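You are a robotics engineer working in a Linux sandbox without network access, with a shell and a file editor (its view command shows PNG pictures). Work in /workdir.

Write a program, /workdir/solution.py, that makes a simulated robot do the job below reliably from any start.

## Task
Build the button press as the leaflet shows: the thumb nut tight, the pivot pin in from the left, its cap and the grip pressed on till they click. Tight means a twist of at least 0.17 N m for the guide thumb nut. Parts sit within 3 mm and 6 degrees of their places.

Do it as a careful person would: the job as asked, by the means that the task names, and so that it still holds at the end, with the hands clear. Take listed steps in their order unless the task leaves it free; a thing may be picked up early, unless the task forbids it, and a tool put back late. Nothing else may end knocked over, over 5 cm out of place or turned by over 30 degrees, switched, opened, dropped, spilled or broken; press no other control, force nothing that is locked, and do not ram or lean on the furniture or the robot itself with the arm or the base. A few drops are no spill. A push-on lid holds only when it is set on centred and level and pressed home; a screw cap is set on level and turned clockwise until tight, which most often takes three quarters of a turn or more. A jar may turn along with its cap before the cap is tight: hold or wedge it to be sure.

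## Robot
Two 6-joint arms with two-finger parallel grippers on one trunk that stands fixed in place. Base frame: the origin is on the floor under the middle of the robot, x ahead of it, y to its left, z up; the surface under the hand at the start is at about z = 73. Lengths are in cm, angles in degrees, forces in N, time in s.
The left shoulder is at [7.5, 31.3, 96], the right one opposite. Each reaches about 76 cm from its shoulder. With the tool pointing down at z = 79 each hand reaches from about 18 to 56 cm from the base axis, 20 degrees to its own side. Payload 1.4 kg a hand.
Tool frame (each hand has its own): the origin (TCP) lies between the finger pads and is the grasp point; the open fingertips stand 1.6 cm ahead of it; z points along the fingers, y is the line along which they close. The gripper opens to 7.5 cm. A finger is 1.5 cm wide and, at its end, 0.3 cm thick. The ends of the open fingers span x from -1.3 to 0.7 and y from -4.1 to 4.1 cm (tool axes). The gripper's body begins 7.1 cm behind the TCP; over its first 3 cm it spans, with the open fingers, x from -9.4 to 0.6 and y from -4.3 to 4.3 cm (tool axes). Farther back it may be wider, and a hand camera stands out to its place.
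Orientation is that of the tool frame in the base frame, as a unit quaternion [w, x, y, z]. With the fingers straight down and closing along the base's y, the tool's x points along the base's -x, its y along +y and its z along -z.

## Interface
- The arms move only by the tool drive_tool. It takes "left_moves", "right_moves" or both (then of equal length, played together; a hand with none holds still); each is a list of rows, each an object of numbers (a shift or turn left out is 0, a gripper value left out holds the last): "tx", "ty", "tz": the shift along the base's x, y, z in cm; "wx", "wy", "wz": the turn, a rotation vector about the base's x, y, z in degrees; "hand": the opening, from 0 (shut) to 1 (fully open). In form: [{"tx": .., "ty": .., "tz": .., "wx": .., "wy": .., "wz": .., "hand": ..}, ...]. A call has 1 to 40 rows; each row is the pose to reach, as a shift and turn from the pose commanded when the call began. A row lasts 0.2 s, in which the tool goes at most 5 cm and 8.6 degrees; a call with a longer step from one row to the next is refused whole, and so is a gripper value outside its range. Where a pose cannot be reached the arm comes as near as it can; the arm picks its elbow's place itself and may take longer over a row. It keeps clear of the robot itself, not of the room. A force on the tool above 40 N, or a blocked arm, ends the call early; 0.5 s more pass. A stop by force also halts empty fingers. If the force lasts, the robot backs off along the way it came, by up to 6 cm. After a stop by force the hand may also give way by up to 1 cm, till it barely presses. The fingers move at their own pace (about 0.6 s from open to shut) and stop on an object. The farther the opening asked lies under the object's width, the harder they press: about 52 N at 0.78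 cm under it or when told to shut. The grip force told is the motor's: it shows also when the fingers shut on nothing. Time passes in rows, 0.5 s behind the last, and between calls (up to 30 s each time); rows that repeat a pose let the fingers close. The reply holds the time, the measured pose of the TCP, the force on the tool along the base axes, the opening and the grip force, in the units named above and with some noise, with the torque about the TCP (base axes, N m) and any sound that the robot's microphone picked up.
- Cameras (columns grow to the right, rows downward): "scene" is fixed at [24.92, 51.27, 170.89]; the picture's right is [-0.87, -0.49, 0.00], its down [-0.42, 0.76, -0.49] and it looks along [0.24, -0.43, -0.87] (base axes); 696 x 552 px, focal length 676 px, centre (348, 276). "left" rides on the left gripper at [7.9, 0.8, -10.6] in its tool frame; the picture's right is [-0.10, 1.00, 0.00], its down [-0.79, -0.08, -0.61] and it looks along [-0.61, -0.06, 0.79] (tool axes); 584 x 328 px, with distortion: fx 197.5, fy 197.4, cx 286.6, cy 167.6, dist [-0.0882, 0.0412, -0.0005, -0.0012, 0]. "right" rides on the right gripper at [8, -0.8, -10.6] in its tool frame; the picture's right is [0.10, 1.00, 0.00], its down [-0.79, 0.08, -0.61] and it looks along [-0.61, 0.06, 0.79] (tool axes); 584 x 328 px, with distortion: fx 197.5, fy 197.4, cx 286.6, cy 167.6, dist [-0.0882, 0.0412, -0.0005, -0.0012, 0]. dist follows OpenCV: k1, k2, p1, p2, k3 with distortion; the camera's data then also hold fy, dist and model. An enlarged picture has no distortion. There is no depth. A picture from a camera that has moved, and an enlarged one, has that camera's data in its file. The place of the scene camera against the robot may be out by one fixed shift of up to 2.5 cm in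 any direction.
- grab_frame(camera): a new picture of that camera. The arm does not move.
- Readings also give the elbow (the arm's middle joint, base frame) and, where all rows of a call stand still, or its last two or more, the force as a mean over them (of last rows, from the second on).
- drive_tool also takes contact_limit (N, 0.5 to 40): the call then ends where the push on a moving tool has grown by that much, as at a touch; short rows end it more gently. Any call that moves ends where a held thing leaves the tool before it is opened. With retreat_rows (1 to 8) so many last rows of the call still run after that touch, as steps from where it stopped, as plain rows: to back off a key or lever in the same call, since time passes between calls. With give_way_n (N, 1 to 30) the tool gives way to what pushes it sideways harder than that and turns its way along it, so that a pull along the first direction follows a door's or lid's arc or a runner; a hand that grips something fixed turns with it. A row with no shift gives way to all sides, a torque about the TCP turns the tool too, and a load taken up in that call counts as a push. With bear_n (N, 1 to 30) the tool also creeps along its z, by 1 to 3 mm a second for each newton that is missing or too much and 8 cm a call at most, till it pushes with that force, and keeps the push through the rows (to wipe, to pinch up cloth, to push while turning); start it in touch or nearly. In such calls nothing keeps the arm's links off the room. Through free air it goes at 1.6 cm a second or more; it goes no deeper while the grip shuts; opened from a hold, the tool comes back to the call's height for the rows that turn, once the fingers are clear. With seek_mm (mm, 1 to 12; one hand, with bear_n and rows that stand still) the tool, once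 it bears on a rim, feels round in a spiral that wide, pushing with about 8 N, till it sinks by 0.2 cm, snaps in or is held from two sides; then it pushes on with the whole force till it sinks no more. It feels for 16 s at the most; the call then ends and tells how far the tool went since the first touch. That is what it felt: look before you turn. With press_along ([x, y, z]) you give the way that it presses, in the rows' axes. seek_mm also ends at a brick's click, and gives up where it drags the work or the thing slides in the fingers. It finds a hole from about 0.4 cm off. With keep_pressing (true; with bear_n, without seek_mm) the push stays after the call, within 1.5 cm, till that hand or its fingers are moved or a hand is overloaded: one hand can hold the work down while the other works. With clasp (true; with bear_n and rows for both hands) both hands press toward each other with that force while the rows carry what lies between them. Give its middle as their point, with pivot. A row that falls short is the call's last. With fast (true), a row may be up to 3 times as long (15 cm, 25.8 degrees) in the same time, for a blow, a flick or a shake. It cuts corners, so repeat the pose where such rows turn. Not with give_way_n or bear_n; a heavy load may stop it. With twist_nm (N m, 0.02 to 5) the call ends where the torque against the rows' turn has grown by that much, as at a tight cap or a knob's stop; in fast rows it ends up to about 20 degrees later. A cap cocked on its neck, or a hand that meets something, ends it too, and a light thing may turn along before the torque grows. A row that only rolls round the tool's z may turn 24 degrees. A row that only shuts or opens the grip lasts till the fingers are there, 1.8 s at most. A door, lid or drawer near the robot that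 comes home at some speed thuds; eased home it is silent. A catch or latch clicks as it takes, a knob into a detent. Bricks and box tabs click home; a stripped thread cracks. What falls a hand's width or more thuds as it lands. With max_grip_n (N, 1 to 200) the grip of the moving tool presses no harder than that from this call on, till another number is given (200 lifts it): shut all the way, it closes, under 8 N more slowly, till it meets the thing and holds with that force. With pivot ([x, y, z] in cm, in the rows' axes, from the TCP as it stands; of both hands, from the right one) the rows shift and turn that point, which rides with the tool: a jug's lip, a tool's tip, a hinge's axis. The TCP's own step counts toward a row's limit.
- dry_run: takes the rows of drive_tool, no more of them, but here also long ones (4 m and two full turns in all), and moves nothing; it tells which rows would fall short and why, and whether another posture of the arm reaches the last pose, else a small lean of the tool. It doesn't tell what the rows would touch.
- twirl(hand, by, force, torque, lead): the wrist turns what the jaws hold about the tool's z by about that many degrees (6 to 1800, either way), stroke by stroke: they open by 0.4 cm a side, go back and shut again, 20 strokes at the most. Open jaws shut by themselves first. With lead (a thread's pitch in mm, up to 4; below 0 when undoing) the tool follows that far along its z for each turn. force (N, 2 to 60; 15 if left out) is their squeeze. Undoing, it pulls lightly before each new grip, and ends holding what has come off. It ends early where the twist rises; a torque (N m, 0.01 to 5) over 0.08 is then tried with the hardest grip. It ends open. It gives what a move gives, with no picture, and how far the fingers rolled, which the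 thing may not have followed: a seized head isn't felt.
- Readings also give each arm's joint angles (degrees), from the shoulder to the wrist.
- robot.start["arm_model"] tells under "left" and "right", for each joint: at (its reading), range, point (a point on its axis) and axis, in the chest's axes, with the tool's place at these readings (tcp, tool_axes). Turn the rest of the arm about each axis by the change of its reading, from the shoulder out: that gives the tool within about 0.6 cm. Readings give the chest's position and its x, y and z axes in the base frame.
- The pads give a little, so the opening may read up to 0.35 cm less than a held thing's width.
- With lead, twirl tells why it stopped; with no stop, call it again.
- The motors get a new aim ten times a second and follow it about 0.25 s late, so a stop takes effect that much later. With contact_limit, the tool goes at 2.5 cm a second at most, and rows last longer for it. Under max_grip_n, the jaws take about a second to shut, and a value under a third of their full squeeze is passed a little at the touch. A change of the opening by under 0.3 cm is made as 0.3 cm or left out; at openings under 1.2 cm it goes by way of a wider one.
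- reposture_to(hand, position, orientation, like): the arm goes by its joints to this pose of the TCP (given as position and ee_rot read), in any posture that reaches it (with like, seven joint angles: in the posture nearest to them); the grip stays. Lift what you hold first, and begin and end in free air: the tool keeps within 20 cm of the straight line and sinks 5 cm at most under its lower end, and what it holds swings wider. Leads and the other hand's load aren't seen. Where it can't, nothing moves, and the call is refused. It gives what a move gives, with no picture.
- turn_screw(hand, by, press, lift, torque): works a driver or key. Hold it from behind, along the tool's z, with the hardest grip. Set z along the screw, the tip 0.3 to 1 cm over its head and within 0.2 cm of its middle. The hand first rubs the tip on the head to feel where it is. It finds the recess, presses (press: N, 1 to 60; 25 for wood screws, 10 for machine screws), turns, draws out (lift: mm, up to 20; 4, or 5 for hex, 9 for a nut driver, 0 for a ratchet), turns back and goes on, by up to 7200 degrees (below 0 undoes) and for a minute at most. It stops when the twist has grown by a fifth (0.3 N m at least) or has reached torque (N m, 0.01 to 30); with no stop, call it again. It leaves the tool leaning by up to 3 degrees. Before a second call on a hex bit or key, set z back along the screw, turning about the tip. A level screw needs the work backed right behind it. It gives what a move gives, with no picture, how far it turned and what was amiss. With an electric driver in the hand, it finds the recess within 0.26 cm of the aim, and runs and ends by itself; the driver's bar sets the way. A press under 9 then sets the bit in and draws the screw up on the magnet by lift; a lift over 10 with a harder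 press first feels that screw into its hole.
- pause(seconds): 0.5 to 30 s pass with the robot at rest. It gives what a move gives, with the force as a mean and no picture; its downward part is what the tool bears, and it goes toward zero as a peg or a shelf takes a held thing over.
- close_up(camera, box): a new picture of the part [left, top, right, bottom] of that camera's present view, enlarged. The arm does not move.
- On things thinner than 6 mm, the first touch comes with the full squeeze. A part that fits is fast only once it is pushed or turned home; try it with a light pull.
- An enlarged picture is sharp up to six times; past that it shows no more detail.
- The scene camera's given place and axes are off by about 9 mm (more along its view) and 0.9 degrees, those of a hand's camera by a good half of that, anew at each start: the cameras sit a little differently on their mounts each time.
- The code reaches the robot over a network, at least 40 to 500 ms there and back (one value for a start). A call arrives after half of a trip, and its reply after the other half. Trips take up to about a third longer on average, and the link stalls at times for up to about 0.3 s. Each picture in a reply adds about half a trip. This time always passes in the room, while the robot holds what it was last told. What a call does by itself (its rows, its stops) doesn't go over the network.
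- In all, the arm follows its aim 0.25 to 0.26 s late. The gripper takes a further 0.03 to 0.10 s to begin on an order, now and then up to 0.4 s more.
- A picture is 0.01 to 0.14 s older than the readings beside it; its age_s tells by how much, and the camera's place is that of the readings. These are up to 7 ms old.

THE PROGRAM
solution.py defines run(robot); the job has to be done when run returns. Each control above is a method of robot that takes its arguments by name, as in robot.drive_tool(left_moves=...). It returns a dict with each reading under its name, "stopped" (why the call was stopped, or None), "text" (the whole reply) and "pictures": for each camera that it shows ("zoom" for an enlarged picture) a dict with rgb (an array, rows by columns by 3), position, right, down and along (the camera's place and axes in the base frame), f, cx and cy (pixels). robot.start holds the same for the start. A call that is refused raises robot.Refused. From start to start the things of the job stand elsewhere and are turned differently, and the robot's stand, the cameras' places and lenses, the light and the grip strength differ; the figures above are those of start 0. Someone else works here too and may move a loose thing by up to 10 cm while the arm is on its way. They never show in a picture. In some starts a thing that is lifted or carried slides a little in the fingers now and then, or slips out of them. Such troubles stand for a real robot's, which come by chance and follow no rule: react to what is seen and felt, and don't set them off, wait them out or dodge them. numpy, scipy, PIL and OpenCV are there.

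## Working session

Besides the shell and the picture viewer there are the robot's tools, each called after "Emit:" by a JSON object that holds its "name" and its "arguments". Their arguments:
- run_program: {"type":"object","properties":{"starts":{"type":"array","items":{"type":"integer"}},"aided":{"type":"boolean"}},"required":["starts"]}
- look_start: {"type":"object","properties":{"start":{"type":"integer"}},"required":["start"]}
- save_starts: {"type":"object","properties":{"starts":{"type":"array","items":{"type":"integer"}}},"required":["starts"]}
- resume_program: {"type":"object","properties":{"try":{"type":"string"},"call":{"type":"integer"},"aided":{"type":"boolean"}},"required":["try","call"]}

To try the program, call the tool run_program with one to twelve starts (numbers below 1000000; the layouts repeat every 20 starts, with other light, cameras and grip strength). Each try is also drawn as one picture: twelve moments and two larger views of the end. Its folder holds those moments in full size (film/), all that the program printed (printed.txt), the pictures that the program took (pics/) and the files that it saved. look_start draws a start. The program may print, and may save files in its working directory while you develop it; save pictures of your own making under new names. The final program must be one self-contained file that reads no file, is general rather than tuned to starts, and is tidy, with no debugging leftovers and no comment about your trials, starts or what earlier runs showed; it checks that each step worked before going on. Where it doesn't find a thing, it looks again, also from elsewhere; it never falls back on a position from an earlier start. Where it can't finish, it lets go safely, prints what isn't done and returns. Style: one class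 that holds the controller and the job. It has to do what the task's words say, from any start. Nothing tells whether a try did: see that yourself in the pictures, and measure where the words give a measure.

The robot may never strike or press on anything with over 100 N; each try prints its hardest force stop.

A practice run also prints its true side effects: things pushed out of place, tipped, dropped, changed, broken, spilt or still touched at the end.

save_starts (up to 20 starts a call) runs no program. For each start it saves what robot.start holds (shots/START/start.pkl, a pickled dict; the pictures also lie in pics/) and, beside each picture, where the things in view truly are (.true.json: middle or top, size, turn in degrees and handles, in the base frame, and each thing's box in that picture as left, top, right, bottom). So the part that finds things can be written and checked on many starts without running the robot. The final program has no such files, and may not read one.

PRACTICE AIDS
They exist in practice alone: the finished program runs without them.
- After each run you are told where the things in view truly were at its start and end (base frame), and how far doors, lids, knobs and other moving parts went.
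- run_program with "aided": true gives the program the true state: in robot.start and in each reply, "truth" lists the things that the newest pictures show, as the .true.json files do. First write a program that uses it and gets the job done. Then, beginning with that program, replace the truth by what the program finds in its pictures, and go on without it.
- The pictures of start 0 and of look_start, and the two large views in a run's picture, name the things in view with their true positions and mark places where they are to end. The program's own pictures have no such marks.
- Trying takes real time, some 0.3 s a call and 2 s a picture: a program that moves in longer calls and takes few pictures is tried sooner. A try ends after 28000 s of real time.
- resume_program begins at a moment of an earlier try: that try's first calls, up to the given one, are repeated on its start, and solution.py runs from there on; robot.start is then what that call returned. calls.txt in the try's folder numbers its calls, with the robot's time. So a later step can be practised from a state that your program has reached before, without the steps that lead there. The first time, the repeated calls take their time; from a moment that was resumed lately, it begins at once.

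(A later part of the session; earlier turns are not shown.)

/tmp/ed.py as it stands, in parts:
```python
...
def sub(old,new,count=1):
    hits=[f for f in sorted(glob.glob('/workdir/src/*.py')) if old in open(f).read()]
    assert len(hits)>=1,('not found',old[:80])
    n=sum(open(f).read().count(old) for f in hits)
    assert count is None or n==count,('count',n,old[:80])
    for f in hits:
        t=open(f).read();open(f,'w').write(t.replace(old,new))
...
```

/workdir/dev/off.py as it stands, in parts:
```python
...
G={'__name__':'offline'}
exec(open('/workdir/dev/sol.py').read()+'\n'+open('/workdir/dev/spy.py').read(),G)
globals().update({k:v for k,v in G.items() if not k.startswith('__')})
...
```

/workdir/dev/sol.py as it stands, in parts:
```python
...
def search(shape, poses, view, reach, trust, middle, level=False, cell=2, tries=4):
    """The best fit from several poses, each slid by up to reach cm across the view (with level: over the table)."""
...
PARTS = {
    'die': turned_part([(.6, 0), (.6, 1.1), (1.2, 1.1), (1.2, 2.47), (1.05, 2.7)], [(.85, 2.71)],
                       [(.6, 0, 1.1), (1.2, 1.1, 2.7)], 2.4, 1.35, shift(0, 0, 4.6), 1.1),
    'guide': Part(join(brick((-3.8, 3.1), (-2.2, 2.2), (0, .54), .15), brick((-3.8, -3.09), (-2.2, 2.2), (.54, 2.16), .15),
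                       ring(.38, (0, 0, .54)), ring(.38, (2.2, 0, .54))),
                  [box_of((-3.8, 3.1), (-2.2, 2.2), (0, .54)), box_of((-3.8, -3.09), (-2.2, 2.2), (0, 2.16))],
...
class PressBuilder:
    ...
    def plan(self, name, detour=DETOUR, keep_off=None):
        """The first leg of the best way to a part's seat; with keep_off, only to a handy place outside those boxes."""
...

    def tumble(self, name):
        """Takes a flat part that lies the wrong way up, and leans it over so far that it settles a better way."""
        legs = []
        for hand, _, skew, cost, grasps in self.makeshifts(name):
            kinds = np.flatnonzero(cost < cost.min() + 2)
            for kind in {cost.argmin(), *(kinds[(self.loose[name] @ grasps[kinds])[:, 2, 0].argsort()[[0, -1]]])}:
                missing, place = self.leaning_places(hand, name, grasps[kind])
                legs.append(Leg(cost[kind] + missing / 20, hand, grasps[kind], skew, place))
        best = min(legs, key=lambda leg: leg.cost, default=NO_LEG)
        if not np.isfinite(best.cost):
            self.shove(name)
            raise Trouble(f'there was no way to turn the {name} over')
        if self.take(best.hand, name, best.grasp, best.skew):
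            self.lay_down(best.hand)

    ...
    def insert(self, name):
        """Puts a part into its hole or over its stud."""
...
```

View /workdir/runs/062_start208/film.png

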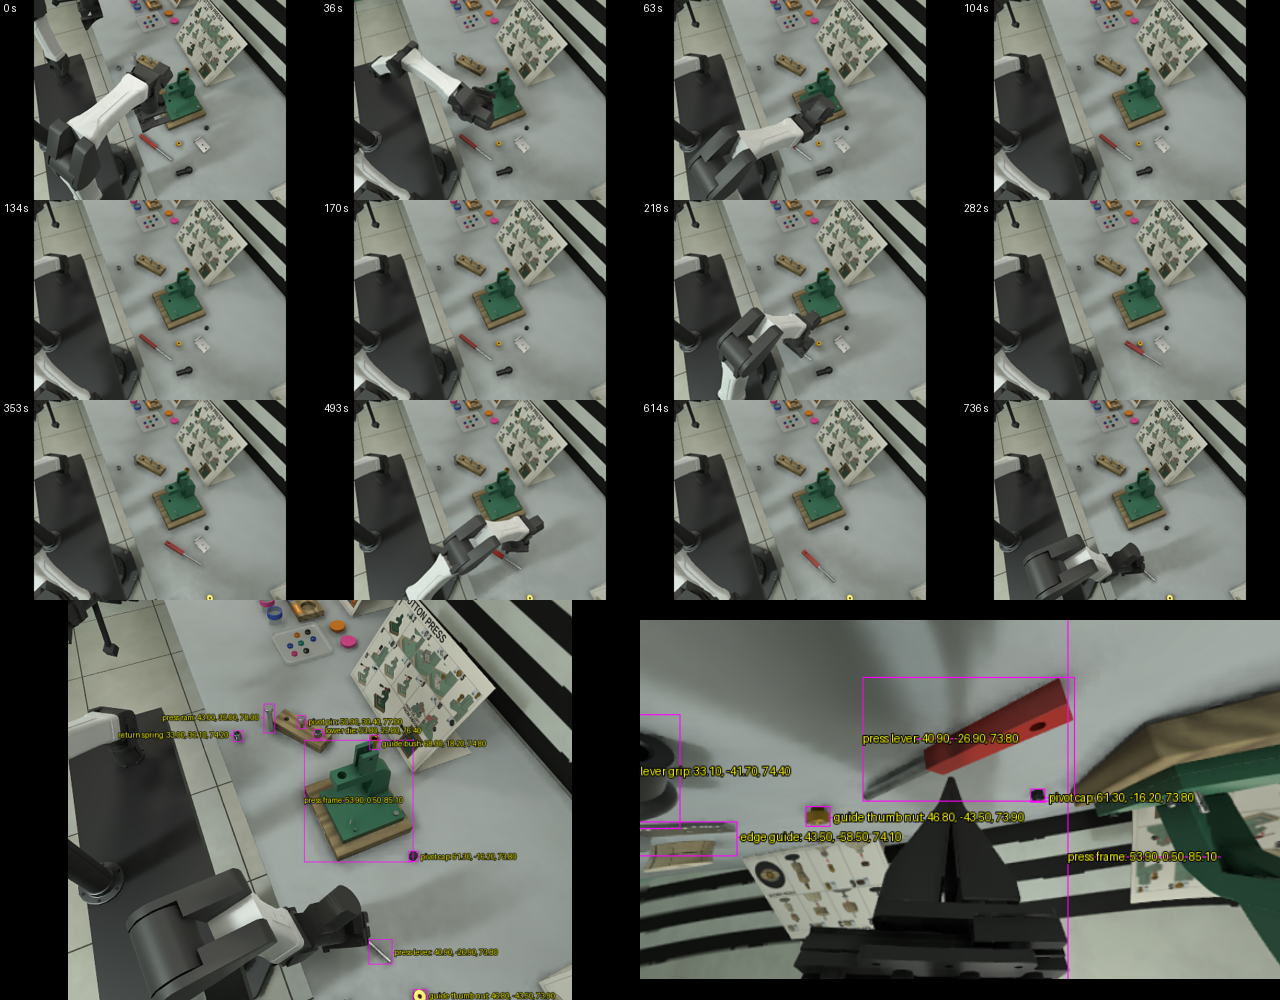

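```bash
cd /workdir; sed -n 330,385p src/f_parts.py; cat src/g_haul.py | sed -n '/def clear_way\|def bring_home/,$p'; sed -n 60,150p src/c_things.py
```

```text
        worth, hand, tools = max(plans, key=lambda plan: plan[0])
        T, q, seen = self.loose[name], self.reach(hand, tools[0])[0], None
        if np.isfinite(worth):
            self.clear_of(hand, q)
            self.travel(hand, q, 0)
            view = self.look(hand, apply(T, middle_of(name)), 2.5 + size_of(name) / 2)
            seen = self.see_loose(name, T, view, 1.5) if self.shows(view, name) else T
        if seen is None:
            return self.doubt(name)
        for tool in shift(apply(seen, PARTS[name].hold) - apply(T, PARTS[name].hold)) @ tools:
            if not self.slide(hand, tool, .5, free=False, contact_limit=15):
                break
        self.slide(hand, shift(0, 0, 3) @ self.tool(hand), .8)
        self.forget(name)

    def fetch(self, name):
        """Gets a part into a hand that can seat it; returns the hand and the seat, turned to suit the grasp."""
        if name in self.seated:
            return self.retake(name)
        detour = DETOUR
        for _ in range(8):
            if name not in self.loose:
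                self.survey()
            if PARTS[name].spins and self.loose[name][2, 2] < .9:
                self.tumble(name)
                continue
            _, hand, grasp, skew, place = self.plan(name, detour)
            if not self.take(hand, name, grasp, skew):
                self.failed[hand].append(self.tool(hand))
                self.survey()
                continue
            seat = self.fitting(hand, self.frame() @ PARTS[name].seat, True) if place is None else None
            if seat is not None:
                return hand, inverse(self.frame()) @ seat
            self.set_down(hand, place)
            detour *= 2
        raise Trouble(f'the {name} could not be taken')

    def retake(self, name):
        """Draws a part that is amiss at its seat out again; returns the hand and the seat."""
        part, plans = PARTS[name], []
        for hand in SEATED_BY.get(name, SIDE):
            cost, grasps = self.options(hand, name, self.place_of(name), GRASPS[name], True)
            cost += self.liking(name)
            plans.append((cost.min(), hand, self.seated[name] @ grasps[cost.argmin()]))
        cost, hand, grasp = min(plans, key=lambda plan: plan[0])
        if not np.isfinite(cost):
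            raise Trouble(f'there is no way to take the {name} again')
        self.go_over(hand, grasp, part.width + 1.4, 2.5)
        self.close_on(hand, grasp, part.width, SQUEEZE.get(name, 200))
        self.note_load(hand, name, self.frame() @ self.seated.pop(name))
        if not self.withdraw(hand):
            raise Trouble(f'the {name} does not come out')
        return hand, part.seat

    # ------------------------------------------------------------ bringing a part to its seat
    def bring_home(self):
        """Brings the frame to where both hands can work on it, and first clears its way."""
        way = None
        for _ in range(25):
            here = stance_of(self.frame())
            if (np.abs(stance_gap(here, HOME)) < .8 * HOME_SPREAD).all():
                return
            if way is None or np.linalg.norm(stance_gap(here, way) * STANCE_CM, axis=1).min() > 3.5:
                way = self.haul_way()
            way = way[np.linalg.norm(stance_gap(here, way) * STANCE_CM, axis=1).argmin():]
            if len(way) < 3:
                return
            frames = frame_at(way, self.level())
            hindering = [name for name in self.loose if name != 'block' and self.hinders(frames, name)]
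            try:
                if hindering:
                    self.clear_away(hindering[0], [box for T in frames[::-2] for box in boxes_at(T, FRAME_BOXES[:1])])
                else:
                    self.haul(way)
            except Trouble as trouble:
                self.recover(trouble)
            self.survey()
        raise Trouble('the frame could not be brought within reach')

    def hinders(self, frames, name):
        near = self.in_the_way(frames, name)
        return near.min() < min(2.5, near[0] - .3) or near[-1] < 2.5
    'die': turned_part([(.6, 0), (.6, 1.1), (1.2, 1.1), (1.2, 2.47), (1.05, 2.7)], [(.85, 2.71)],
                       [(.6, 0, 1.1), (1.2, 1.1, 2.7)], 2.4, 1.35, shift(0, 0, 4.6), 1.1),
    'guide': Part(join(brick((-3.8, 3.1), (-2.2, 2.2), (0, .54), .15), brick((-3.8, -3.09), (-2.2, 2.2), (.54, 2.16), .15),
                       ring(.38, (0, 0, .54)), ring(.38, (2.2, 0, .54))),
                  [box_of((-3.8, 3.1), (-2.2, 2.2), (0, .54)), box_of((-3.8, -3.09), (-2.2, 2.2), (0, 2.16))],
                  2.16, 4.4, (-3.35, 0, .3), shift(STUD[0], 0, 5.7), 2.15, (0, 180)),
    'nut': turned_part([(.64, 0), (.64, .75), (1.265, .75), (1.265, 1.8), (1.17, 1.9)], [(.43, 1.91), (.33, -.01)],
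                       [(.64, 0, .75), (1.265, .75, 1.9)], 2.53, .65, shift(STUD[0], 0, 6.24), 1.61),
    'bush': turned_part([(.9, 0), (.99, .1), (.99, 2.88), (1.4, 2.88), (1.4, 3.51), (1.325, 3.6)], [(.85, 3.61), (.75, -.01)],
                        [(1, 0, 2.88), (1.4, 2.88, 3.6)], 2.8, 2.2, shift(0, 0, 14.62), 2.88),
    'spring': Part(coil(.97, .26, [0, .55, 6.45, 7], [.11, .13, 2.27, 2.29]), [post(1.1, (0, 2.4))],
                   2.4, 2.2, (0, 0, .6), shift(0, 0, 18.22), 0., None),
    'ram': turned_part([(.54, 0), (.695, .2), (.695, 9), (1.3, 9), (1.3, 9.88), (1.2, 10)], [],
                       [(.7, 0, 9), (1.3, 9, 10)], 2.6, 8.5, shift(0, 0, 11.62), 9.7),
    'lever': Part(join(brick((-.8, .8), (-7.76, 1.8), (0, 2), .2), ring(.46, (.8, 0, 1), X), ring(.46, (-.8, 0, 1), X),
                       lathe([(.49, 7.76), (.49, 16.83), (.36, 17)], (0, 0, 1), -Y)),
                  [box_of((-.8, .8), (-7.76, 1.8), (0, 2)), box_of((-.5, .5), (-17, -7.76), (.5, 1.5))],
                  2., 1.6, (0, -5.2, .45), shift(0, PIVOT[1], 21.8), 2.4, (90, -90)),
    'pin': turned_part([(.32, 0), (.4, .1), (.4, 5), (1.01, 5), (1.01, 6.29), (.9, 6.4)], [],
                       [(.4, 0, 5), (1.01, 5, 6.4)], 2.02, 5.15, along(-X, PIVOT + 3.05 * X), 5.),
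    'cap': turned_part([(1.01, 0), (1.01, 1), (1, 1.45), (.8, 1.7)], [(.85, 1.71), (.42, -.01)], [(1.01, 0, 1.7)],
                       2.02, .3, along(X, PIVOT + 1.95 * X), 1.1, True),
    'grip': turned_part([(1.09, 0), (1.09, 4.03), (1.5, 4.86), (1.65, 5.54), (1.39, 6.61), (.58, 7.2)], [(.52, -.01)],
                        [(1.09, 0, 4.2), (1.6, 4.2, 7.2)], 2.18, 1.9, along(-Y, PIVOT - 13 * Y), 4., True)}

KNOB = PARTS['grip']._replace(width=3.3, hold=(0, 0, 4.4))  # the grip, held by its ball
PINCH = np.array([0, 0, .8])
MOST_LEAD = 9.6  # degrees; with a joint's aim farther ahead, the arm counts as blocked
FINGERTIP = np.array([0, 0, 1.6])
FIRM_TWIST = .3  # N m

# A stance is the x and y of the frame's middle and its heading; at home both hands reach every seat.
HOME, HOME_SPREAD = np.array([47., -9, -85]), np.array([3.5, 6, 8])
STANCE_CM = np.array([1, 1, .2])
BASE_RIM = wire(loop(*WOOD[:2], 2), 2.5)['edges'][:, :3]
FEET = np.array(loop((-7.5, 11), (-4.5, 13), 0)[:4])
FRAME_WEIGHT, FRICTION, PAYLOAD = 25., .9, 14.
FOOT_LOADS = np.array([(FRAME_WEIGHT, *loads) for loads in product((0, 1.5, 3, 5.5, 8), repeat=4)
                       if 0 <= FRAME_WEIGHT - sum(loads) <= PAYLOAD])
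GRASP_BEARS = np.array([1.6, .45, 1.6])  # N m about the tool's axes
HAUL_GRASPS = np.array([pose(tool_axes(spin, tilt), at) for tilt in range(-20, 81, 10)
                        for at, spins in (((0, 5.5, 21), (0, 90, 180, -90)), ((0, .2, 15.8), (90, -90))) for spin in spins])
BASE_HOLDS = np.array([pose(tool_axes(spin, tilt, roll), (x, y, WOOD[2][1])) @ shift(-FINGERTIP) for spin in range(0, 181, 30)
                       for x, y in ((-7, -4.5), (-2, -4.8), (6, -4.8), (11, -4.8))
                       for tilt in (0, 15, 30) for roll in (-45, 0, 45)])

TILT = dict(die=-30, guide=-25, nut=0, pin=20, cap=20)  # liked between the tool's z and the part's -z
LIFT = dict(die=2., pin=3.3)  # out of the die block
RELEASE = dict(bush=.9, nut=1.6)  # height over the seat at which the fingers open
SQUEEZE = dict(spring=10)
WEIGHT = dict(die=.65, guide=1.6, nut=.4, bush=.5, spring=.1, ram=1.45, lever=2.7, pin=.5, cap=.1, grip=.4)  # N
ENTRY = dict(die=(.2, 10), guide=(.1, -6), nut=(.1, -8), bush=(.3, 10), pin=(.12, 10),
             cap=(.12, -10))  # cm short of the middle and degrees of lean with which a part first touches
ENTERED = dict(nut=.3, cap=.3)
# By how much a part that was left at its seat may be off, in its own axes.
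DRIFT = {**dict.fromkeys(PARTS, (.12, .12, .5, 1.5, 1.5, .01)), 'guide': (.12, .12, .5, 1.5, 1.5, 2),
         'spring': (.4, .4, .05, .3, .3, .01), 'grip': (.3, .1, .5, 1.5, 2, .01),
         'lever': (.08, .15, .3, 1.5, 1, 2.5), 'pinned lever': (.06, .015, .05, 1.5, 1, 2.5)}
VAGUE = {'spring': (.02, .02, .4), 'pinned lever': (.02, .5, .02)}  # coils and a rod look much the same when slid along
SEATED_BELOW, SEATED_WITHIN = dict(nut=.9, cap=.42, grip=1.), dict(spring=.55, lever=.2, grip=1.)  # cm, if not the usual
REST_TURNS = dict(guide=range(0, 360, 45), lever=range(-60, 61, 30), grip=range(-60, 61, 30))
HANDY = np.array([42, 35, TABLE])  # for the left hand
MEETS = dict(ram='spring', pin='lever', cap='pin')  # a part that is put on may push this one away, or else sets it right
DETOUR = 2.  # cost of setting a part down on the way
SEATED_BY = dict(guide=['right'], pin=['left'], cap=['right'])  # at home, only this hand gets to the seat

BLOCK_SIZE = (-8.5, 8.5), (-3, 3), (0, 3.2)
BLOCK_HOLES = np.array([(x, 0, 4.5) for x in (0, -5.5, 5.5)])
PARTS['block'] = Part(brick(*BLOCK_SIZE), [box_of(*BLOCK_SIZE)], 3.2, 6., (0, 0, 0), None, 0., (0,))
STEPS = 'die', 'guide', 'nut', 'bush', 'spring', 'ram', 'lever', 'pin', 'cap', 'grip'
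LIKELY, SURE = .42, .62  # scores of a match
TALLEST = 10.  # of the loose things
BUSY = .006  # clutter that bare table does not reach
ALIKE = 'nut', 'bush', 'spring', 'cap'  # small and round, so that one may be taken for another from afar
IN_BLOCK = dict(die=2.08, pin=.8)  # height at which they stand in the die block
TINT = dict(block='yellow', bush='yellow', nut='yellow', lever='red', cap='black', grip='black')  # all others are grey


def frame_at(stances, level):
    at = np.concatenate([stances[..., :2], 0 * stances[..., 2:] + level], -1)
    return pose(turn(2, stances[..., 2]), at) @ shift(-FRAME_MIDDLE)


def stance_of(T):
    return np.r_[apply(T, FRAME_MIDDLE)[:2], heading(T[:3, 0])]


def stance_gap(start, end):
    gap = end - start
    return np.concatenate([gap[..., :2], wrap(gap[..., 2:])], -1)
```

```bash
cd /workdir; sed -n 150,330p src/c_things.py
```

```text
def finger_shape(gap):
    """The fingers and their rail as solids, in tool axes."""
    tip, knee, root = FINGER[[0, 4, -1]]
    return join(*[hull([(x, side * (gap / 2 + y), z) for z, low, thick in ends for x in (low, FINGER_EDGE) for y in (0, thick)])
                  for side in (-1, 1) for ends in ((tip, knee), (knee, root))], block((-9.4, .6), (-4.3, 4.3), (-10, -7)))


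def finger_edges(gap):
    """The fingers' outline as their own camera sees it."""
    lines = [([(.65, .308, 1.4), (.65, .761, -1.114), (.65, 2.082, -4.25)], .15), ([(.65, .06, 1.6), (.65, .26, 1.6)], .03),
             ([(-.548, 0, 1.4), (-1.829, .011, 0), (-4.49, .192, -3)], .15)]
    return join(*[wire((np.array(line) + gap / 2 * Y) * [1, side, 1], step) for side in (-1, 1) for line, step in lines])


def grasp_poses(part, tilts, spins):
    """Tool poses in a part's axes: tilted from its -z toward the heading spin."""
    lean = np.sin(np.radians(tilts))
    R = tool_axes(spins, tilts)
    far_end = min(part.height - part.hold[2] - .25, 1.7)
    rise = np.where(np.abs(tilts) <= 90, .62 * np.abs(lean), far_end + (.62 - far_end) * np.abs(lean))
    tip = np.array(part.hold) + rise[..., None] * Z + .7 * lean[..., None] * turn(2, spins)[..., 0]
    return pose(R, tip - 1.6 * R[..., 2])


TILTS = np.r_[-180:-100:10., -100:100:5., 100:180:10.]


def grasp_table(part):
    """A part's grasps by kind; grasps of one kind differ only by a turn that leaves the part the same."""
    spins = part.spins
    grasps = grasp_poses(part, *np.meshgrid(TILTS, np.arange(-180, 180, 10.) if spins is None else spins, indexing='ij'))
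    return grasps if spins is None else grasps.reshape(-1, 1, 4, 4)


GRASPS = {name: grasp_table(part) for name, part in PARTS.items()}
KNOB_GRASPS = grasp_table(KNOB).reshape(-1, 4, 4)


def makeshift_tables(name):
    """Grasps for when the usual ones fail: on the guide's fence or plate, the lever's top and bottom, a short part's ends."""
    part = PARTS[name]
    if name == 'guide':
        return [np.array([[grasp_poses(part._replace(hold=(-3.45, y, .75)), np.array(tilt), spin)]
                          for tilt in range(0, 101, 10) for spin in (90, -90) for y in (0, -1.3 * np.sign(spin))]),
                np.array([[pose(tool_axes(spin, tilt), (x, 0, .27)) @ shift(0, 0, -1.1)]
                          for tilt in range(-180, 180, 15) for spin in (0, 180) for x in (-2, 2)])]
    if name == 'lever':
        return [np.array([[shift(0, 0, 1) @ pose(turn(1, a)) @ shift(0, 0, -.5) @ grasp_poses(part, np.array(tilt), spin)]
                          for a in (90, -90) for spin in (90, -90) for tilt in (0, 10, 20, 30)])]
    ends = pose(turn(2, np.arange(0, 360, 10)), part.height / 2 * Z) @ pose(turn(0, [[90], [-90]])) @ shift(0, 0, -1.1)
    return [ends] if part.height < 5 else []


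def width_of(name, grasp):
    """What the fingers close on in a grasp."""
    if name == 'guide' and abs(grasp[0, 1]) > .7:
        return .71
    return PARTS[name].height if abs(grasp[2, 1]) > .7 else PARTS[name].width


def askew(name, T, skew):
    """Where a part at T comes to lie if the fingers close on it so many degrees askew."""
    return swung(T, np.array(PARTS[name].hold) + .7 * Z, skew)


def opening(width, skew=0):
    """The gap with which the fingers come to a part."""
    return min(width + 2 + abs(skew) / 12, FULL_GAP)


def corners_of(boxes):
    signs = np.array([(x, y, z) for x in (-1, 1) for y in (-1, 0, 1) for z in (-1, 1)])
    return np.vstack([apply(box.pose, signs * box.half) for box in boxes])


def middle_of(name):
    corners = corners_of(PARTS[name].boxes)
    return (corners.min(0) + corners.max(0)) / 2


def size_of(name):
    return np.ptp(corners_of(PARTS[name].boxes), axis=0).max()


def core_of(name):
    """Points inside a part; of the lever, inside its painted bar."""
    steps = np.array(np.meshgrid(*[np.linspace(-.6, .6, 4)] * 3)).reshape(3, -1).T
    return np.vstack([apply(box.pose, steps * box.half) for box in PARTS[name].boxes[:1 if name == 'lever' else 2]])


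def balance_of(name):
    """A part's centre of gravity."""
    return np.average([box.pose[:3, 3] for box in PARTS[name].boxes], 0, [box.half.prod() for box in PARTS[name].boxes])


def settled(name, ups):
    """Where up is in a part's axes once it has toppled to rest from each of these attitudes."""
    arms, steps = balance_of(name) - corners_of(PARTS[name].boxes), .04 * np.array(list(product((0, -1, 1), repeat=3)))
    for _ in range(50):
        tries = unit(ups[:, None] + steps)
        ups = tries[np.arange(len(ups)), (tries @ arms.T).max(2).argmin(1)]
    return ups


def rests_of(name):
    """The poses in which a part rests with its middle over the origin; it is laid out in the first."""
    part, weight, rests = PARTS[name], balance_of(name), []
    for axis in (0,) if part.spins is None else (0, 1):
        R = turn(axis, np.arange(360))
        points = corners_of(part.boxes) if name == 'spring' else contour(part.shape, 999 * np.eye(3)[axis])[:, :3]
        height = ((weight - points) @ R[:, 2].T).max(0)
        steady = (height == minimum_filter1d(height, 21, mode='wrap')) & (height < 6.5)
        rests += [shift((R[a] @ (weight - middle_of(name))) * [1, 1, 0] + height[a] * Z) @ pose(R[a]) @ shift(-weight)
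                  for a in np.flatnonzero(steady) if (a <= 180 or part.spins) and (a or not axis)]
    if name in ('lever', 'spring'):  # these are the same when turned over
        return [rest for rest in rests if rest[[0, 2], 2].min() > -.5]
    if name == 'guide':  # it does not balance on its fence
        return [rest for rest in rests if rest[2, 2] > -.99]
    return rests[1:] + rests[:1] if name == 'grip' else rests


RESTS = {name: rests_of(name) for name in PARTS}
SAFE_RESTS = dict(RESTS, ram=RESTS['ram'][1::-1])  # for setting a part down, the best first


def on_table(points, margin=0):
    """Which points lie where the work may be."""
    return (np.abs(points[:, :2] - [53, -12]) < np.add([29, 54], margin)).all(1)


def scale_of(view):
    """About how many pixels a cm of the table takes in a view."""
    return view['f'] * max(-view['camera'][2, 2], .5) / (view['camera'][2, 3] - TABLE)


def is_round(name, T):
    """Whether a part at T looks the same from all sides."""
    return PARTS[name].spins is None and abs(T[2, 2]) > .9


def swung(T, middle, degrees):
    """The pose turned about the upright through a point of it."""
    centre = apply(T, middle)
    return shift(centre) @ pose(turn(2, degrees)) @ shift(-centre) @ T


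def levelled(T, seen):
    """The pose T, slid over the table and turned about the upright to where it was seen."""
    R = turn(2, rotvec(seen[:3, :3] @ T[:3, :3].T)[2]) @ T[:3, :3]
    return pose(R, [*seen[:2, 3], T[2, 3]])


def level_trust(T, cm, degrees):
    """Trust in the pose of a thing that rests on something level."""
    R = np.kron(np.eye(2), T[:3, :3])
    return R.T @ trust_of(cm, cm, .12, .3, .3, degrees) @ R


# One leg of a part's way: it is taken, maybe askew, and then seated or set down at a place.
Leg = namedtuple('Leg', 'cost hand grasp skew place')
NO_LEG = Leg(np.inf, None, None, 0, None)


class Trouble(Exception):
    """A step did not work."""


class Lost(Trouble):
    """A thing is not where it was."""
```

```bash
cd /workdir; sed -n '/def clear_away/,/def bring_home/p' src/g_haul.py; grep -n "def clear_away" src/*.py
```

```text
    def clear_away(self, name, keep_off):
        """Sets a loose part down at a free place where it is easy to take."""
        _, hand, grasp, skew, place = self.plan(name, 0, keep_off)
        if self.take(hand, name, grasp, skew):
            self.set_down(hand, place, keep_off)

    def bring_home(self):
src/g_haul.py:120:    def clear_away(self, name, keep_off):
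```

```bash
cd /workdir; python - <<'E'
import sys
sys.path.insert(0,'/workdir/dev')
from ed import *
sub('''        _, hand, grasp, skew, place = self.plan(name, 0, keep_off)
''','''        if self.overturned(name):
            return self.tumble(name)
        _, hand, grasp, skew, place = self.plan(name, 0, keep_off)
''')
sub('''            if PARTS[name].spins and self.loose[name][2, 2] < .9:
''','''            if self.overturned(name):
''')
sub('''    def tumble(self, name):
''','''    def overturned(self, name):
        return PARTS[name].spins and self.loose[name][2, 2] < .9

    def tumble(self, name):
''')
E
head -40 runs/062_start196/log.txt | cut -c1-200; echo; grep -n "STEP pin" -A75 runs/062_start215/log.txt | grep -v " v[0-9]" | cut -c1-200 | head -60
```

```text
   v1 scene frame ok 0.64 [-0.29 -0.29  0.03  0.01 -0.    0.02]
[#4 t=11 real=25 cpu=8] find_frame [] None
   v2 scene frame ok 0.63 [ 0.   -0.01  0.    0.    0.   -0.02]
   v5 right frame ok 0.62 [ 2.69  2.18  0.02 -0.    0.    0.95]
   v6 right frame ok 0.60 [ 0.09  0.13 -0.15  0.    0.05 -0.3 ]
   v7 right frame ok 0.62 [ 0.03 -0.03 -0.02  0.01  0.02 -0.03]
   v8 right frame ok 0.66 [-0.07 -0.02 -0.    0.03  0.01 -0.04]
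   v9 right frame ok 0.63 [ 0.01  0.06 -0.09  0.02  0.07  0.03]
   v11 left frame ok 0.64 [ 0.53 -1.48  0.02  0.01  0.   -1.63]
   v12 left frame ok 0.69 [ 0.14 -0.47 -0.06 -0.06  0.04 -0.4 ]
   v13 left frame ok 0.64 [-0.   -0.   -0.    0.   -0.01  0.01]
   v14 left frame ok 0.60 [ 0.01 -0.03  0.   -0.   -0.   -0.02]
   v15 left frame ok 0.62 [-0.01  0.01  0.01 -0.    0.03  0.  ]
   v16 scene frame FAILED 0.26 [0. 0. 0. 0. 0. 0.]
   v18 scene frame ok 0.68 [ 0.01 -0.03 -0.01  0.    0.01 -0.01]
[#33 t=83 real=125 cpu=24] find_frame [] None
[#33 t=83 real=125 cpu=24] take_bearings TROUBLE the frame has been moved
[#33 t=83 real=125 cpu=24] recover [Trouble('the frame has been moved')] None
   v20 scene frame ok 0.68 [-0.28 -0.29  0.03  0.01 -0.    0.02]
[#35 t=83 real=168 cpu=31] find_frame [] None
   v21 scene frame ok 0.68 [ 0.01 -0.01  0.    0.    0.    0.03]
   v24 right frame ok 0.64 [-1.56  1.01  0.05 -0.01  0.01 -0.4 ]
   v25 right frame ok 0.71 [-0.28 -0.28 -0.21  0.   -0.    0.07]
   v26 right frame ok 0.58 [-0.12  0.   -0.03  0.   -0.   -0.02]
   v27 right frame ok 0.60 [ 0.03 -0.04  0.01  0.01  0.12  0.09]
   v28 right frame ok 0.65 [ 0.    0.03 -0.05  0.06 -0.    0.  ]
   v30 left frame ok 0.63 [ 0.22 -0.61  0.01  0.01  0.   -0.67]
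   v31 left frame ok 0.61 [ 0.06 -0.27 -0.03 -0.04  0.06 -0.18]
   v32 left frame ok 0.60 [-0.01 -0.01 -0.01  0.    0.01  0.02]
   v33 left frame ok 0.60 [-0.04  0.08  0.   -0.01  0.02  0.1 ]
   v34 left frame ok 0.63 [-0.   -0.01  0.    0.    0.01  0.  ]
   v35 scene frame ok 0.68 [-0.  0. -0. -0.  0.  0.]
[#62 t=163 real=263 cpu=43] take_bearings [] None
   v37 scene frame ok 0.68 [-0.  0.  0. -0.  0.  0.]
[#80 t=163 real=396 cpu=69] survey 17 pics; sought ['die', 'guide', 'nut', 'bush', 'spring', 'ram', 'lever', 'pin', 'cap', 'grip', 'block'] errors {} frame [ 60.72 -13.13  -3.04] ([60.2, -12.8], -2.0,
[#81 t=163 real=400 cpu=70] CHECKPOINT ready call 81
   v55 scene frame ok 0.68 [-0.  0.  0. -0.  0.  0.]
   v57 block loose 0.84 [-0.06  0.08 -0.08]
   v58 die loose 0.77 [-0.01  0.01 -0.02]
   v59 pin loose 0.61 [-0.02  0.02  0.02]

428:[#754 t=1299 real=1886 cpu=204] STEP pin
429-[#754 t=1299 real=1887 cpu=204] plan pin left 20 w 2.02 skew 0 cost 0.1 None
433-[#762 t=1313 real=1897 cpu=204] take left pin True gap 1.85 [-30.  41.  83.  37.  -0.  -0.]
442-   settle in 6 [0.17 0.33 0.13 0.28 0.31 0.23 0.16 0.16]
443-   #783 rub_in [-0.05 -0.03  5.15] -> [-0.01  0.14  4.55  0.1   0.14 -0.21] lag [-0.4 -0.9 -0.1 -0.6] [0.6 0.4 0.8 0.1]
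444-[#783 t=1350 real=1956 cpu=208] enter ['left'] None
445-   #784 lower [-0.01  0.14  4.55] -> [ 0.02  0.11  3.6  -0.04 -0.26 -0.11] lag [-0.4 -0.9 -0.1 -0.6] [0.6 0.4 0.8 0.1]
446-   #785 lower [0.02 0.11 3.6 ] -> [0.04 0.26 3.39 0.28 0.11 0.07] lag [-0.4 -0.9 -0.1 -0.6] [0.6 0.4 0.8 0.1]
447-   #786 rock [0.04 0.26 3.39] -> [ 0.14  0.16  3.64  0.57 -0.23  0.13] lag [-0.4 -0.9 -0.1 -0.6] [0.6 0.4 0.8 0.1]
448-   #787 lower [0.14 0.16 3.64] -> [ 0.19  0.3   3.53  0.15 -0.02  0.42] lag [-0.4 -0.9 -0.1 -0.6] [0.6 0.4 0.8 0.1]
449-   #788 rock [0.19 0.3  3.53] -> [ 0.13  0.14  3.63  0.25 -0.37  0.07] lag [-0.4 -0.9 -0.1 -0.6] [0.6 0.4 0.8 0.1]
450-   #789 lower [0.13 0.14 3.63] -> [0.16 0.23 3.44 0.29 0.11 0.37] lag [-0.4 -0.9 -0.1 -0.6] [0.6 0.4 0.8 0.1]
451-   #790 rock [0.16 0.23 3.44] -> [ 0.17  0.33  3.63  0.6  -0.59  0.21] lag [-0.4 -0.9 -0.1 -0.6] [0.6 0.4 0.8 0.1]
452-   #791 lower [0.17 0.33 3.63] -> [ 0.19  0.27  3.48  0.05 -0.04  0.31] lag [-0.4 -0.9 -0.1 -0.6] [0.6 0.4 0.8 0.1]
453-[#791 t=1367 real=2010 cpu=208] lower ['left'] False
454-[#791 t=1367 real=2010 cpu=208] TROUBLE pin the pin sticks
456-[#801 t=1406 real=2063 cpu=215] forget ['pin'] None
457-[#801 t=1406 real=2063 cpu=215] lay_down ['left'] None
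458-[#801 t=1406 real=2063 cpu=215] set_down ['left'] None
459-[#801 t=1406 real=2063 cpu=215] recover [Trouble('the pin sticks')] None
464-[#836 t=1440 real=2131 cpu=237] inspect_loose ['pin'] None
465-[#836 t=1440 real=2131 cpu=237] survey 33 pics; sought ['pin'] errors {} frame [ 47.71 -14.87 -84.82] ([48.0, -14.8], -85.0, 0)
466:[#836 t=1440 real=2131 cpu=237] STEP pin
471-[#843 t=1454 real=2146 cpu=239] see_seated ['lever'] False
472-[#843 t=1454 real=2146 cpu=239] DONE pin (array([-47.31,  10.35,   0.8 ]), 97, -116.0)
473-[#843 t=1454 real=2146 cpu=239] CHECKPOINT pin call 843
479-[#850 t=1459 real=2158 cpu=242] survey 6 pics; sought [] errors {} frame [ 47.71 -14.88 -84.84] ([48.0, -14.8], -85.0, 0)
480-[#850 t=1459 real=2158 cpu=242] STEP lever
485-[#856 t=1469 real=2166 cpu=244] see_seated ['lever'] False
487-   settle in 3 [0.24 0.16 0.25 0.13 0.13]
488-[#864 t=1482 real=2176 cpu=245] retake ['lever'] right
493-   #873 dip [-0.01 -0.03  2.98] -> [-0.01  0.14  2.23  0.12 12.46 -0.28] lag [-0.4 -0.9 -0.4 -1.1] [0.6 0.6 0.7 0.3]
494-   #874 dip [-0.01  0.14  2.23] -> [ 0.03 -0.44  0.75 -1.32 -0.36  0.18] lag [-0.4 -0.9 -0.4 -1.1] [0.6 0.6 0.7 0.3]
495-   #875 lower [ 0.03 -0.44  0.75] -> [-0.01 -0.48  0.16 -0.86 -0.31  0.21] lag [-0.4 -0.9 -0.4 -1.1] [0.6 0.6 0.7 0.3]
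496-[#875 t=1501 real=2200 cpu=246] lower ['right'] True
501-   settle in 5 [0.23 0.28 0.18 0.12 0.23 0.13 0.13]
506-   settle in 3 [0.21 0.1  0.08 0.04 0.04]
507-   #893 lay [-0.03 -0.01  0.33] -> [ 0.07  0.24  0.13  0.66  0.27 -0.24] lag [-0.3 -1.  -0.4 -1.5] [0.6 0.6 0.7 0.1]
512-   settle in 5 [0.4  0.18 0.12 0.23 0.14 0.08 0.08]
513-   #904 lay [-0.08 -0.    0.3 ] -> [ 0.06  0.07  0.11  0.46  0.12 -0.22] lag [-0.3 -1.  -0.4 -1.7] [0.6 0.6 0.7 0.1]
518-[#911 t=1526 real=2258 cpu=248] leave ['right'] None
521-[#916 t=1536 real=2266 cpu=249] see_seated ['lever'] True
522-[#916 t=1536 real=2266 cpu=249] DONE lever (array([-0.01, -2.12, 22.7 ]), 90, -85.0)
523-[#916 t=1536 real=2266 cpu=249] CHECKPOINT lever call 916
529-[#923 t=1541 real=2277 cpu=253] survey 6 pics; sought [] errors {} frame [ 47.71 -14.92 -84.86] ([48.0, -14.8], -85.0, 0)
530:[#923 t=1541 real=2277 cpu=253] STEP pin
533-[#926 t=1550 real=2282 cpu=254] see_seated ['lever'] True
534-[#926 t=1550 real=2282 cpu=254] plan pin left 80 w 2.02 skew 0 cost 3.0 None
538-[#938 t=1570 real=2295 cpu=255] take left pin True gap 1.87 [  1.  65.  51.  67.   1. -31.]
547-   settle in 4 [0.11 0.15 0.22 0.37 0.13 0.13]
548-   #956 rub_in [ 0.06 -0.02  5.19] -> [-0.03  0.09  4.56  0.66  0.2   0.  ] lag [-0.5 -0.7 -0.4 -0.6] [0.4 0.5 0.6 0.4]
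549-[#956 t=1615 real=2355 cpu=264] enter ['left'] None
550-   #957 lower [-0.03  0.09  4.56] -> [ 0.13  0.06  3.64  0.34 -0.1   0.32] lag [-0.5 -0.7 -0.4 -0.6] [0.4 0.5 0.6 0.4]
551-   #958 lower [0.13 0.06 3.64] -> [0.06 0.06 2.58 0.47 0.08 0.26] lag [-0.5 -0.7 -0.4 -0.6] [0.4 0.5 0.6 0.4]
552-   #959 lower [0.06 0.06 2.58] -> [0.03 0.07 1.55 0.52 0.11 0.32] lag [-0.5 -0.7 -0.4 -0.6] [0.4 0.5 0.6 0.4]
553-   #960 lower [0.03 0.07 1.55] -> [-0.01  0.08  0.41  0.69  0.15  0.34] lag [-0.5 -0.7 -0.4 -0.6] [0.4 0.5 0.6 0.4]
554-   #961 lower [-0.01  0.08  0.41] -> [-0.    0.1  -0.16  0.53 -0.03  0.21] lag [-0.5 -0.7 -0.4 -0.6] [0.4 0.5 0.6 0.4]
555-[#961 t=1622 real=2373 cpu=264] lower ['left'] True
561-[#969 t=1628 real=2386 cpu=266] leave ['left'] None
564-[#973 t=1638 real=2396 cpu=267] see_seated ['pin'] True
```

```bash
cd /workdir; cat runs/062_*/log.txt | grep "settle in" | python -c "
import sys,re,numpy as np
rows=[[float(x) for x in re.search(r'\[(.*)\]',l).group(1).split()] for l in sys.stdin if '[' in l]
print(len(rows),np.bincount([len(r) for r in rows]))
for k in range(8):
    v=[r[k] for r in rows if len(r)>k]
    print(k,len(v),np.percentile(v,[25,50,75,90,98]).round(2))
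print('final',np.percentile([r[-1] for r in rows],[25,50,75,90,98]).round(2))
print('at4',np.percentile([r[min(4,len(r)-1)] for r in rows],[25,50,75,90,98]).round(2))
"; grep -c "rub_in\|lean_in" runs/06[02]_*/log.txt | tr '\n' ' '
```

```text
309 [  0   0   0   0   0 114  79  54  62]
0 309 [0.17 0.25 0.38 0.47 0.61]
1 309 [0.17 0.23 0.3  0.41 0.58]
2 309 [0.14 0.19 0.26 0.36 0.54]
3 309 [0.11 0.16 0.24 0.35 0.61]
4 309 [0.09 0.14 0.2  0.32 0.56]
5 195 [0.09 0.14 0.2  0.35 0.62]
6 116 [0.09 0.14 0.21 0.37 0.63]
7 62 [0.11 0.16 0.27 0.48 0.7 ]
final [0.07 0.11 0.15 0.21 0.48]
at4 [0.09 0.14 0.2  0.32 0.56]
runs/060_start181/log.txt:6 runs/060_start187/log.txt:7 runs/060_start195/log.txt:4 runs/060_start196/log.txt:1 runs/060_start197/log.txt:6 runs/060_start198/log.txt:7 runs/060_start199/log.txt:7 runs/060_start210/log.txt:6 runs/060_start211/log.txt:7 runs/060_start212/log.txt:6 runs/062_start196/log.txt:6 runs/062_start200/log.txt:6 runs/062_start202/log.txt:6 runs/062_start203/log.txt:6 runs/062_start204/log.txt:10 runs/062_start205/log.txt:7 runs/062_start206/log.txt:6 runs/062_start208/log.txt:0 runs/062_start209/log.txt:6 runs/062_start213/log.txt:7 runs/062_start214/log.txt:6 runs/062_start215/log.txt:7 
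```

```bash
cd /workdir; grep -h "DONE lever" runs/059_*/log.txt runs/06[02]_*/log.txt | sed 's/.*array(//' | tr '\n' ' '; echo; sed -n 405,427p runs/062_start215/log.txt | cut -c1-180;  sed -n 466,486p runs/062_start215/log.txt | cut -c1-180
```

```text
[-0.1 , -2.11, 22.7 ]), 90, -79.0) [-0.09, -2.26, 22.7 ]), 90, -87.0) [ 0.04, -2.22, 22.7 ]), 90, -89.0) [-0.03, -1.96, 22.7 ]), 90, -82.0) [-0.01, -2.12, 22.7 ]), 90, -84.0) [-0.08, -2.06, 22.7 ]), 90, -87.0) [-0. , -1.9, 22.7]), 90, -84.0) [ 0.02, -2.07, 22.7 ]), 90, -87.0) [-0.09, -2.16, 22.7 ]), 90, -87.0) [-0.07, -2.03, 22.7 ]), 90, 100.0) [-0.05, -2.15, 22.7 ]), 90, -90.0) [-0.02, -2.1 , 22.7 ]), 90, -84.0) [-0.09, -2.04, 22.7 ]), 90, -86.0) [-0.03, -2.2 , 22.7 ]), 90, -84.0) [-0.13, -1.95, 22.7 ]), 90, -82.0) [-0.04, -1.95, 22.7 ]), 90, -81.0) [-0.05, -2.18, 22.7 ]), 90, -83.0) [-0.03, -2.08, 22.7 ]), 90, -83.0) [ 0.03, -2.09, 22.7 ]), 90, -88.0) [ 0.02, -1.97, 22.7 ]), 90, -87.0) [ 0.05, -2.19, 22.7 ]), 90, -83.0) [-0.14, -2.05, 22.7 ]), 90, -82.0) [ 0.02, -1.97, 22.7 ]), 90, -87.0) [-0.06, -2.12, 22.7 ]), 90, -89.0) [-0.04, -2.08, 22.7 ]), 90, -91.0) [ 0.02, -2.07, 22.7 ]), 90, -87.0) [ 0.02, -2.07, 22.7 ]), 90, -87.0) [-0.07, -1.99, 22.7 ]), 90, -88.0) [ 0.01, -2.04, 22.7 ]), 90, -85.0) [ 0.05, -2.53, 22.7 ]), 90, -85.0) [-0.01, -2.12, 22.7 ]), 90, -85.0) 
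   v333 left held True 0.74 [-0.   -0.04  0.01] [-0.09 -0.06 -0.  ]
   settle in 5 [0.42 0.43 0.22 0.16 0.24 0.04 0.04]
   v334 right frame ok 0.64 [ 0. -0. -0.  0.  0. -0.]
   v335 right held True 0.59 [0.   0.   0.01] [0.03 0.07 0.04]
   v336 left frame ok 0.67 [-0. -0. -0. -0. -0.  0.]
   v337 left held True 0.78 [-0.    0.   -0.01] [ 0.06 -0.01 -0.  ]
   #735 lay [ 0.01 -0.04  0.25] -> [-0.03 -0.14  0.04  0.2   0.18  0.05] lag [-0.4 -1.5 -0.6 -1.1] [0.5 1.  0.8 0.5]
   v338 right frame ok 0.63 [ 0. -0. -0.  0.  0. -0.]
   v339 right held True 0.61 [-0.01  0.    0.01] [0.07 0.06 0.03]
   v340 left frame ok 0.69 [-0. -0.  0. -0. -0.  0.]
   v341 left held True 0.71 [ 0.   -0.02  0.01] [0.03 0.02 0.01]
[#742 t=1283 real=1865 cpu=200] leave ['right'] None
   v342 right frame ok 0.51 [-0.  0.  0. -0. -0.  0.]
   v343 right focus lever True 0.66 [-0.05 -0.16 -0.2   0.69 -0.14  0.37]
[#747 t=1294 real=1874 cpu=201] see_seated ['lever'] True
[#747 t=1294 real=1874 cpu=201] DONE lever (array([ 0.05, -2.53, 22.7 ]), 90, -85.0)
[#747 t=1294 real=1874 cpu=201] CHECKPOINT lever call 747
   v344 scene frame ok 0.61 [ 0. -0. -0. -0.  0. -0.]
   v346 block loose 0.75 [-0.04 -0.02 -0.  ]
   v347 pin loose 0.57 [-0.04 -0.    0.02]
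   v348 grip loose 0.72 [-0.02  0.   -0.01]
   v349 cap loose 0.65 [-0.02 -0.   -0.04]
[#754 t=1299 real=1886 cpu=204] survey 6 pics; sought [] errors {} frame [ 47.72 -14.88 -84.85] ([48.0, -14.8], -85.0, 0)
[#836 t=1440 real=2131 cpu=237] STEP pin
   v395 right frame ok 0.55 [ 0.  0.  0. -0. -0.  0.]
   v396 right focus lever True 0.74 [ 0.06 -0.39 -0.01  1.43  0.04  0.91]
   v397 right frame ok 0.63 [ 0.01 -0.01 -0.    0.   -0.   -0.01]
   v398 right focus lever True 0.74 [ 0.04 -0.4   0.    1.37  0.17  0.73]
[#843 t=1454 real=2146 cpu=239] see_seated ['lever'] False
[#843 t=1454 real=2146 cpu=239] DONE pin (array([-47.31,  10.35,   0.8 ]), 97, -116.0)
[#843 t=1454 real=2146 cpu=239] CHECKPOINT pin call 843
   v399 scene frame ok 0.61 [ 0. -0. -0. -0.  0. -0.]
   v401 block loose 0.76 [-0.   -0.01 -0.01]
   v402 grip loose 0.70 [ 0.01 -0.03 -0.05]
   v403 cap loose 0.64 [-0.01 -0.01 -0.04]
   v404 pin loose 0.45 [ 0.34 -0.1   0.02]
[#850 t=1459 real=2158 cpu=242] survey 6 pics; sought [] errors {} frame [ 47.71 -14.88 -84.84] ([48.0, -14.8], -85.0, 0)
[#850 t=1459 real=2158 cpu=242] STEP lever
   v405 right frame ok 0.64 [-0.01  0.    0.01 -0.   -0.    0.01]
   v406 right focus lever True 0.72 [ 0.04 -0.44 -0.01  1.16  0.47 -0.21]
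   v407 right frame ok 0.57 [-0.  0. -0. -0.  0.  0.]
   v408 right focus lever True 0.70 [ 0.05 -0.48  0.02  1.01  0.31 -0.15]
[#856 t=1469 real=2166 cpu=244] see_seated ['lever'] False
   v409 right frame ok 0.64 [-0.    0.   -0.   -0.01  0.    0.01]
```

```bash
cd /workdir; sed -i "s/'lever': (.08, .15, .3, 1.5, 1, 2.5)/'lever': (.08, .2, .1, 1.5, 1, 2.5)/" src/c_things.py; grep -c "(.08, .2, .1, 1.5" src/c_things.py; python build.py dev/full.py; cp -r src /tmp/src_063
```

```text
1
```

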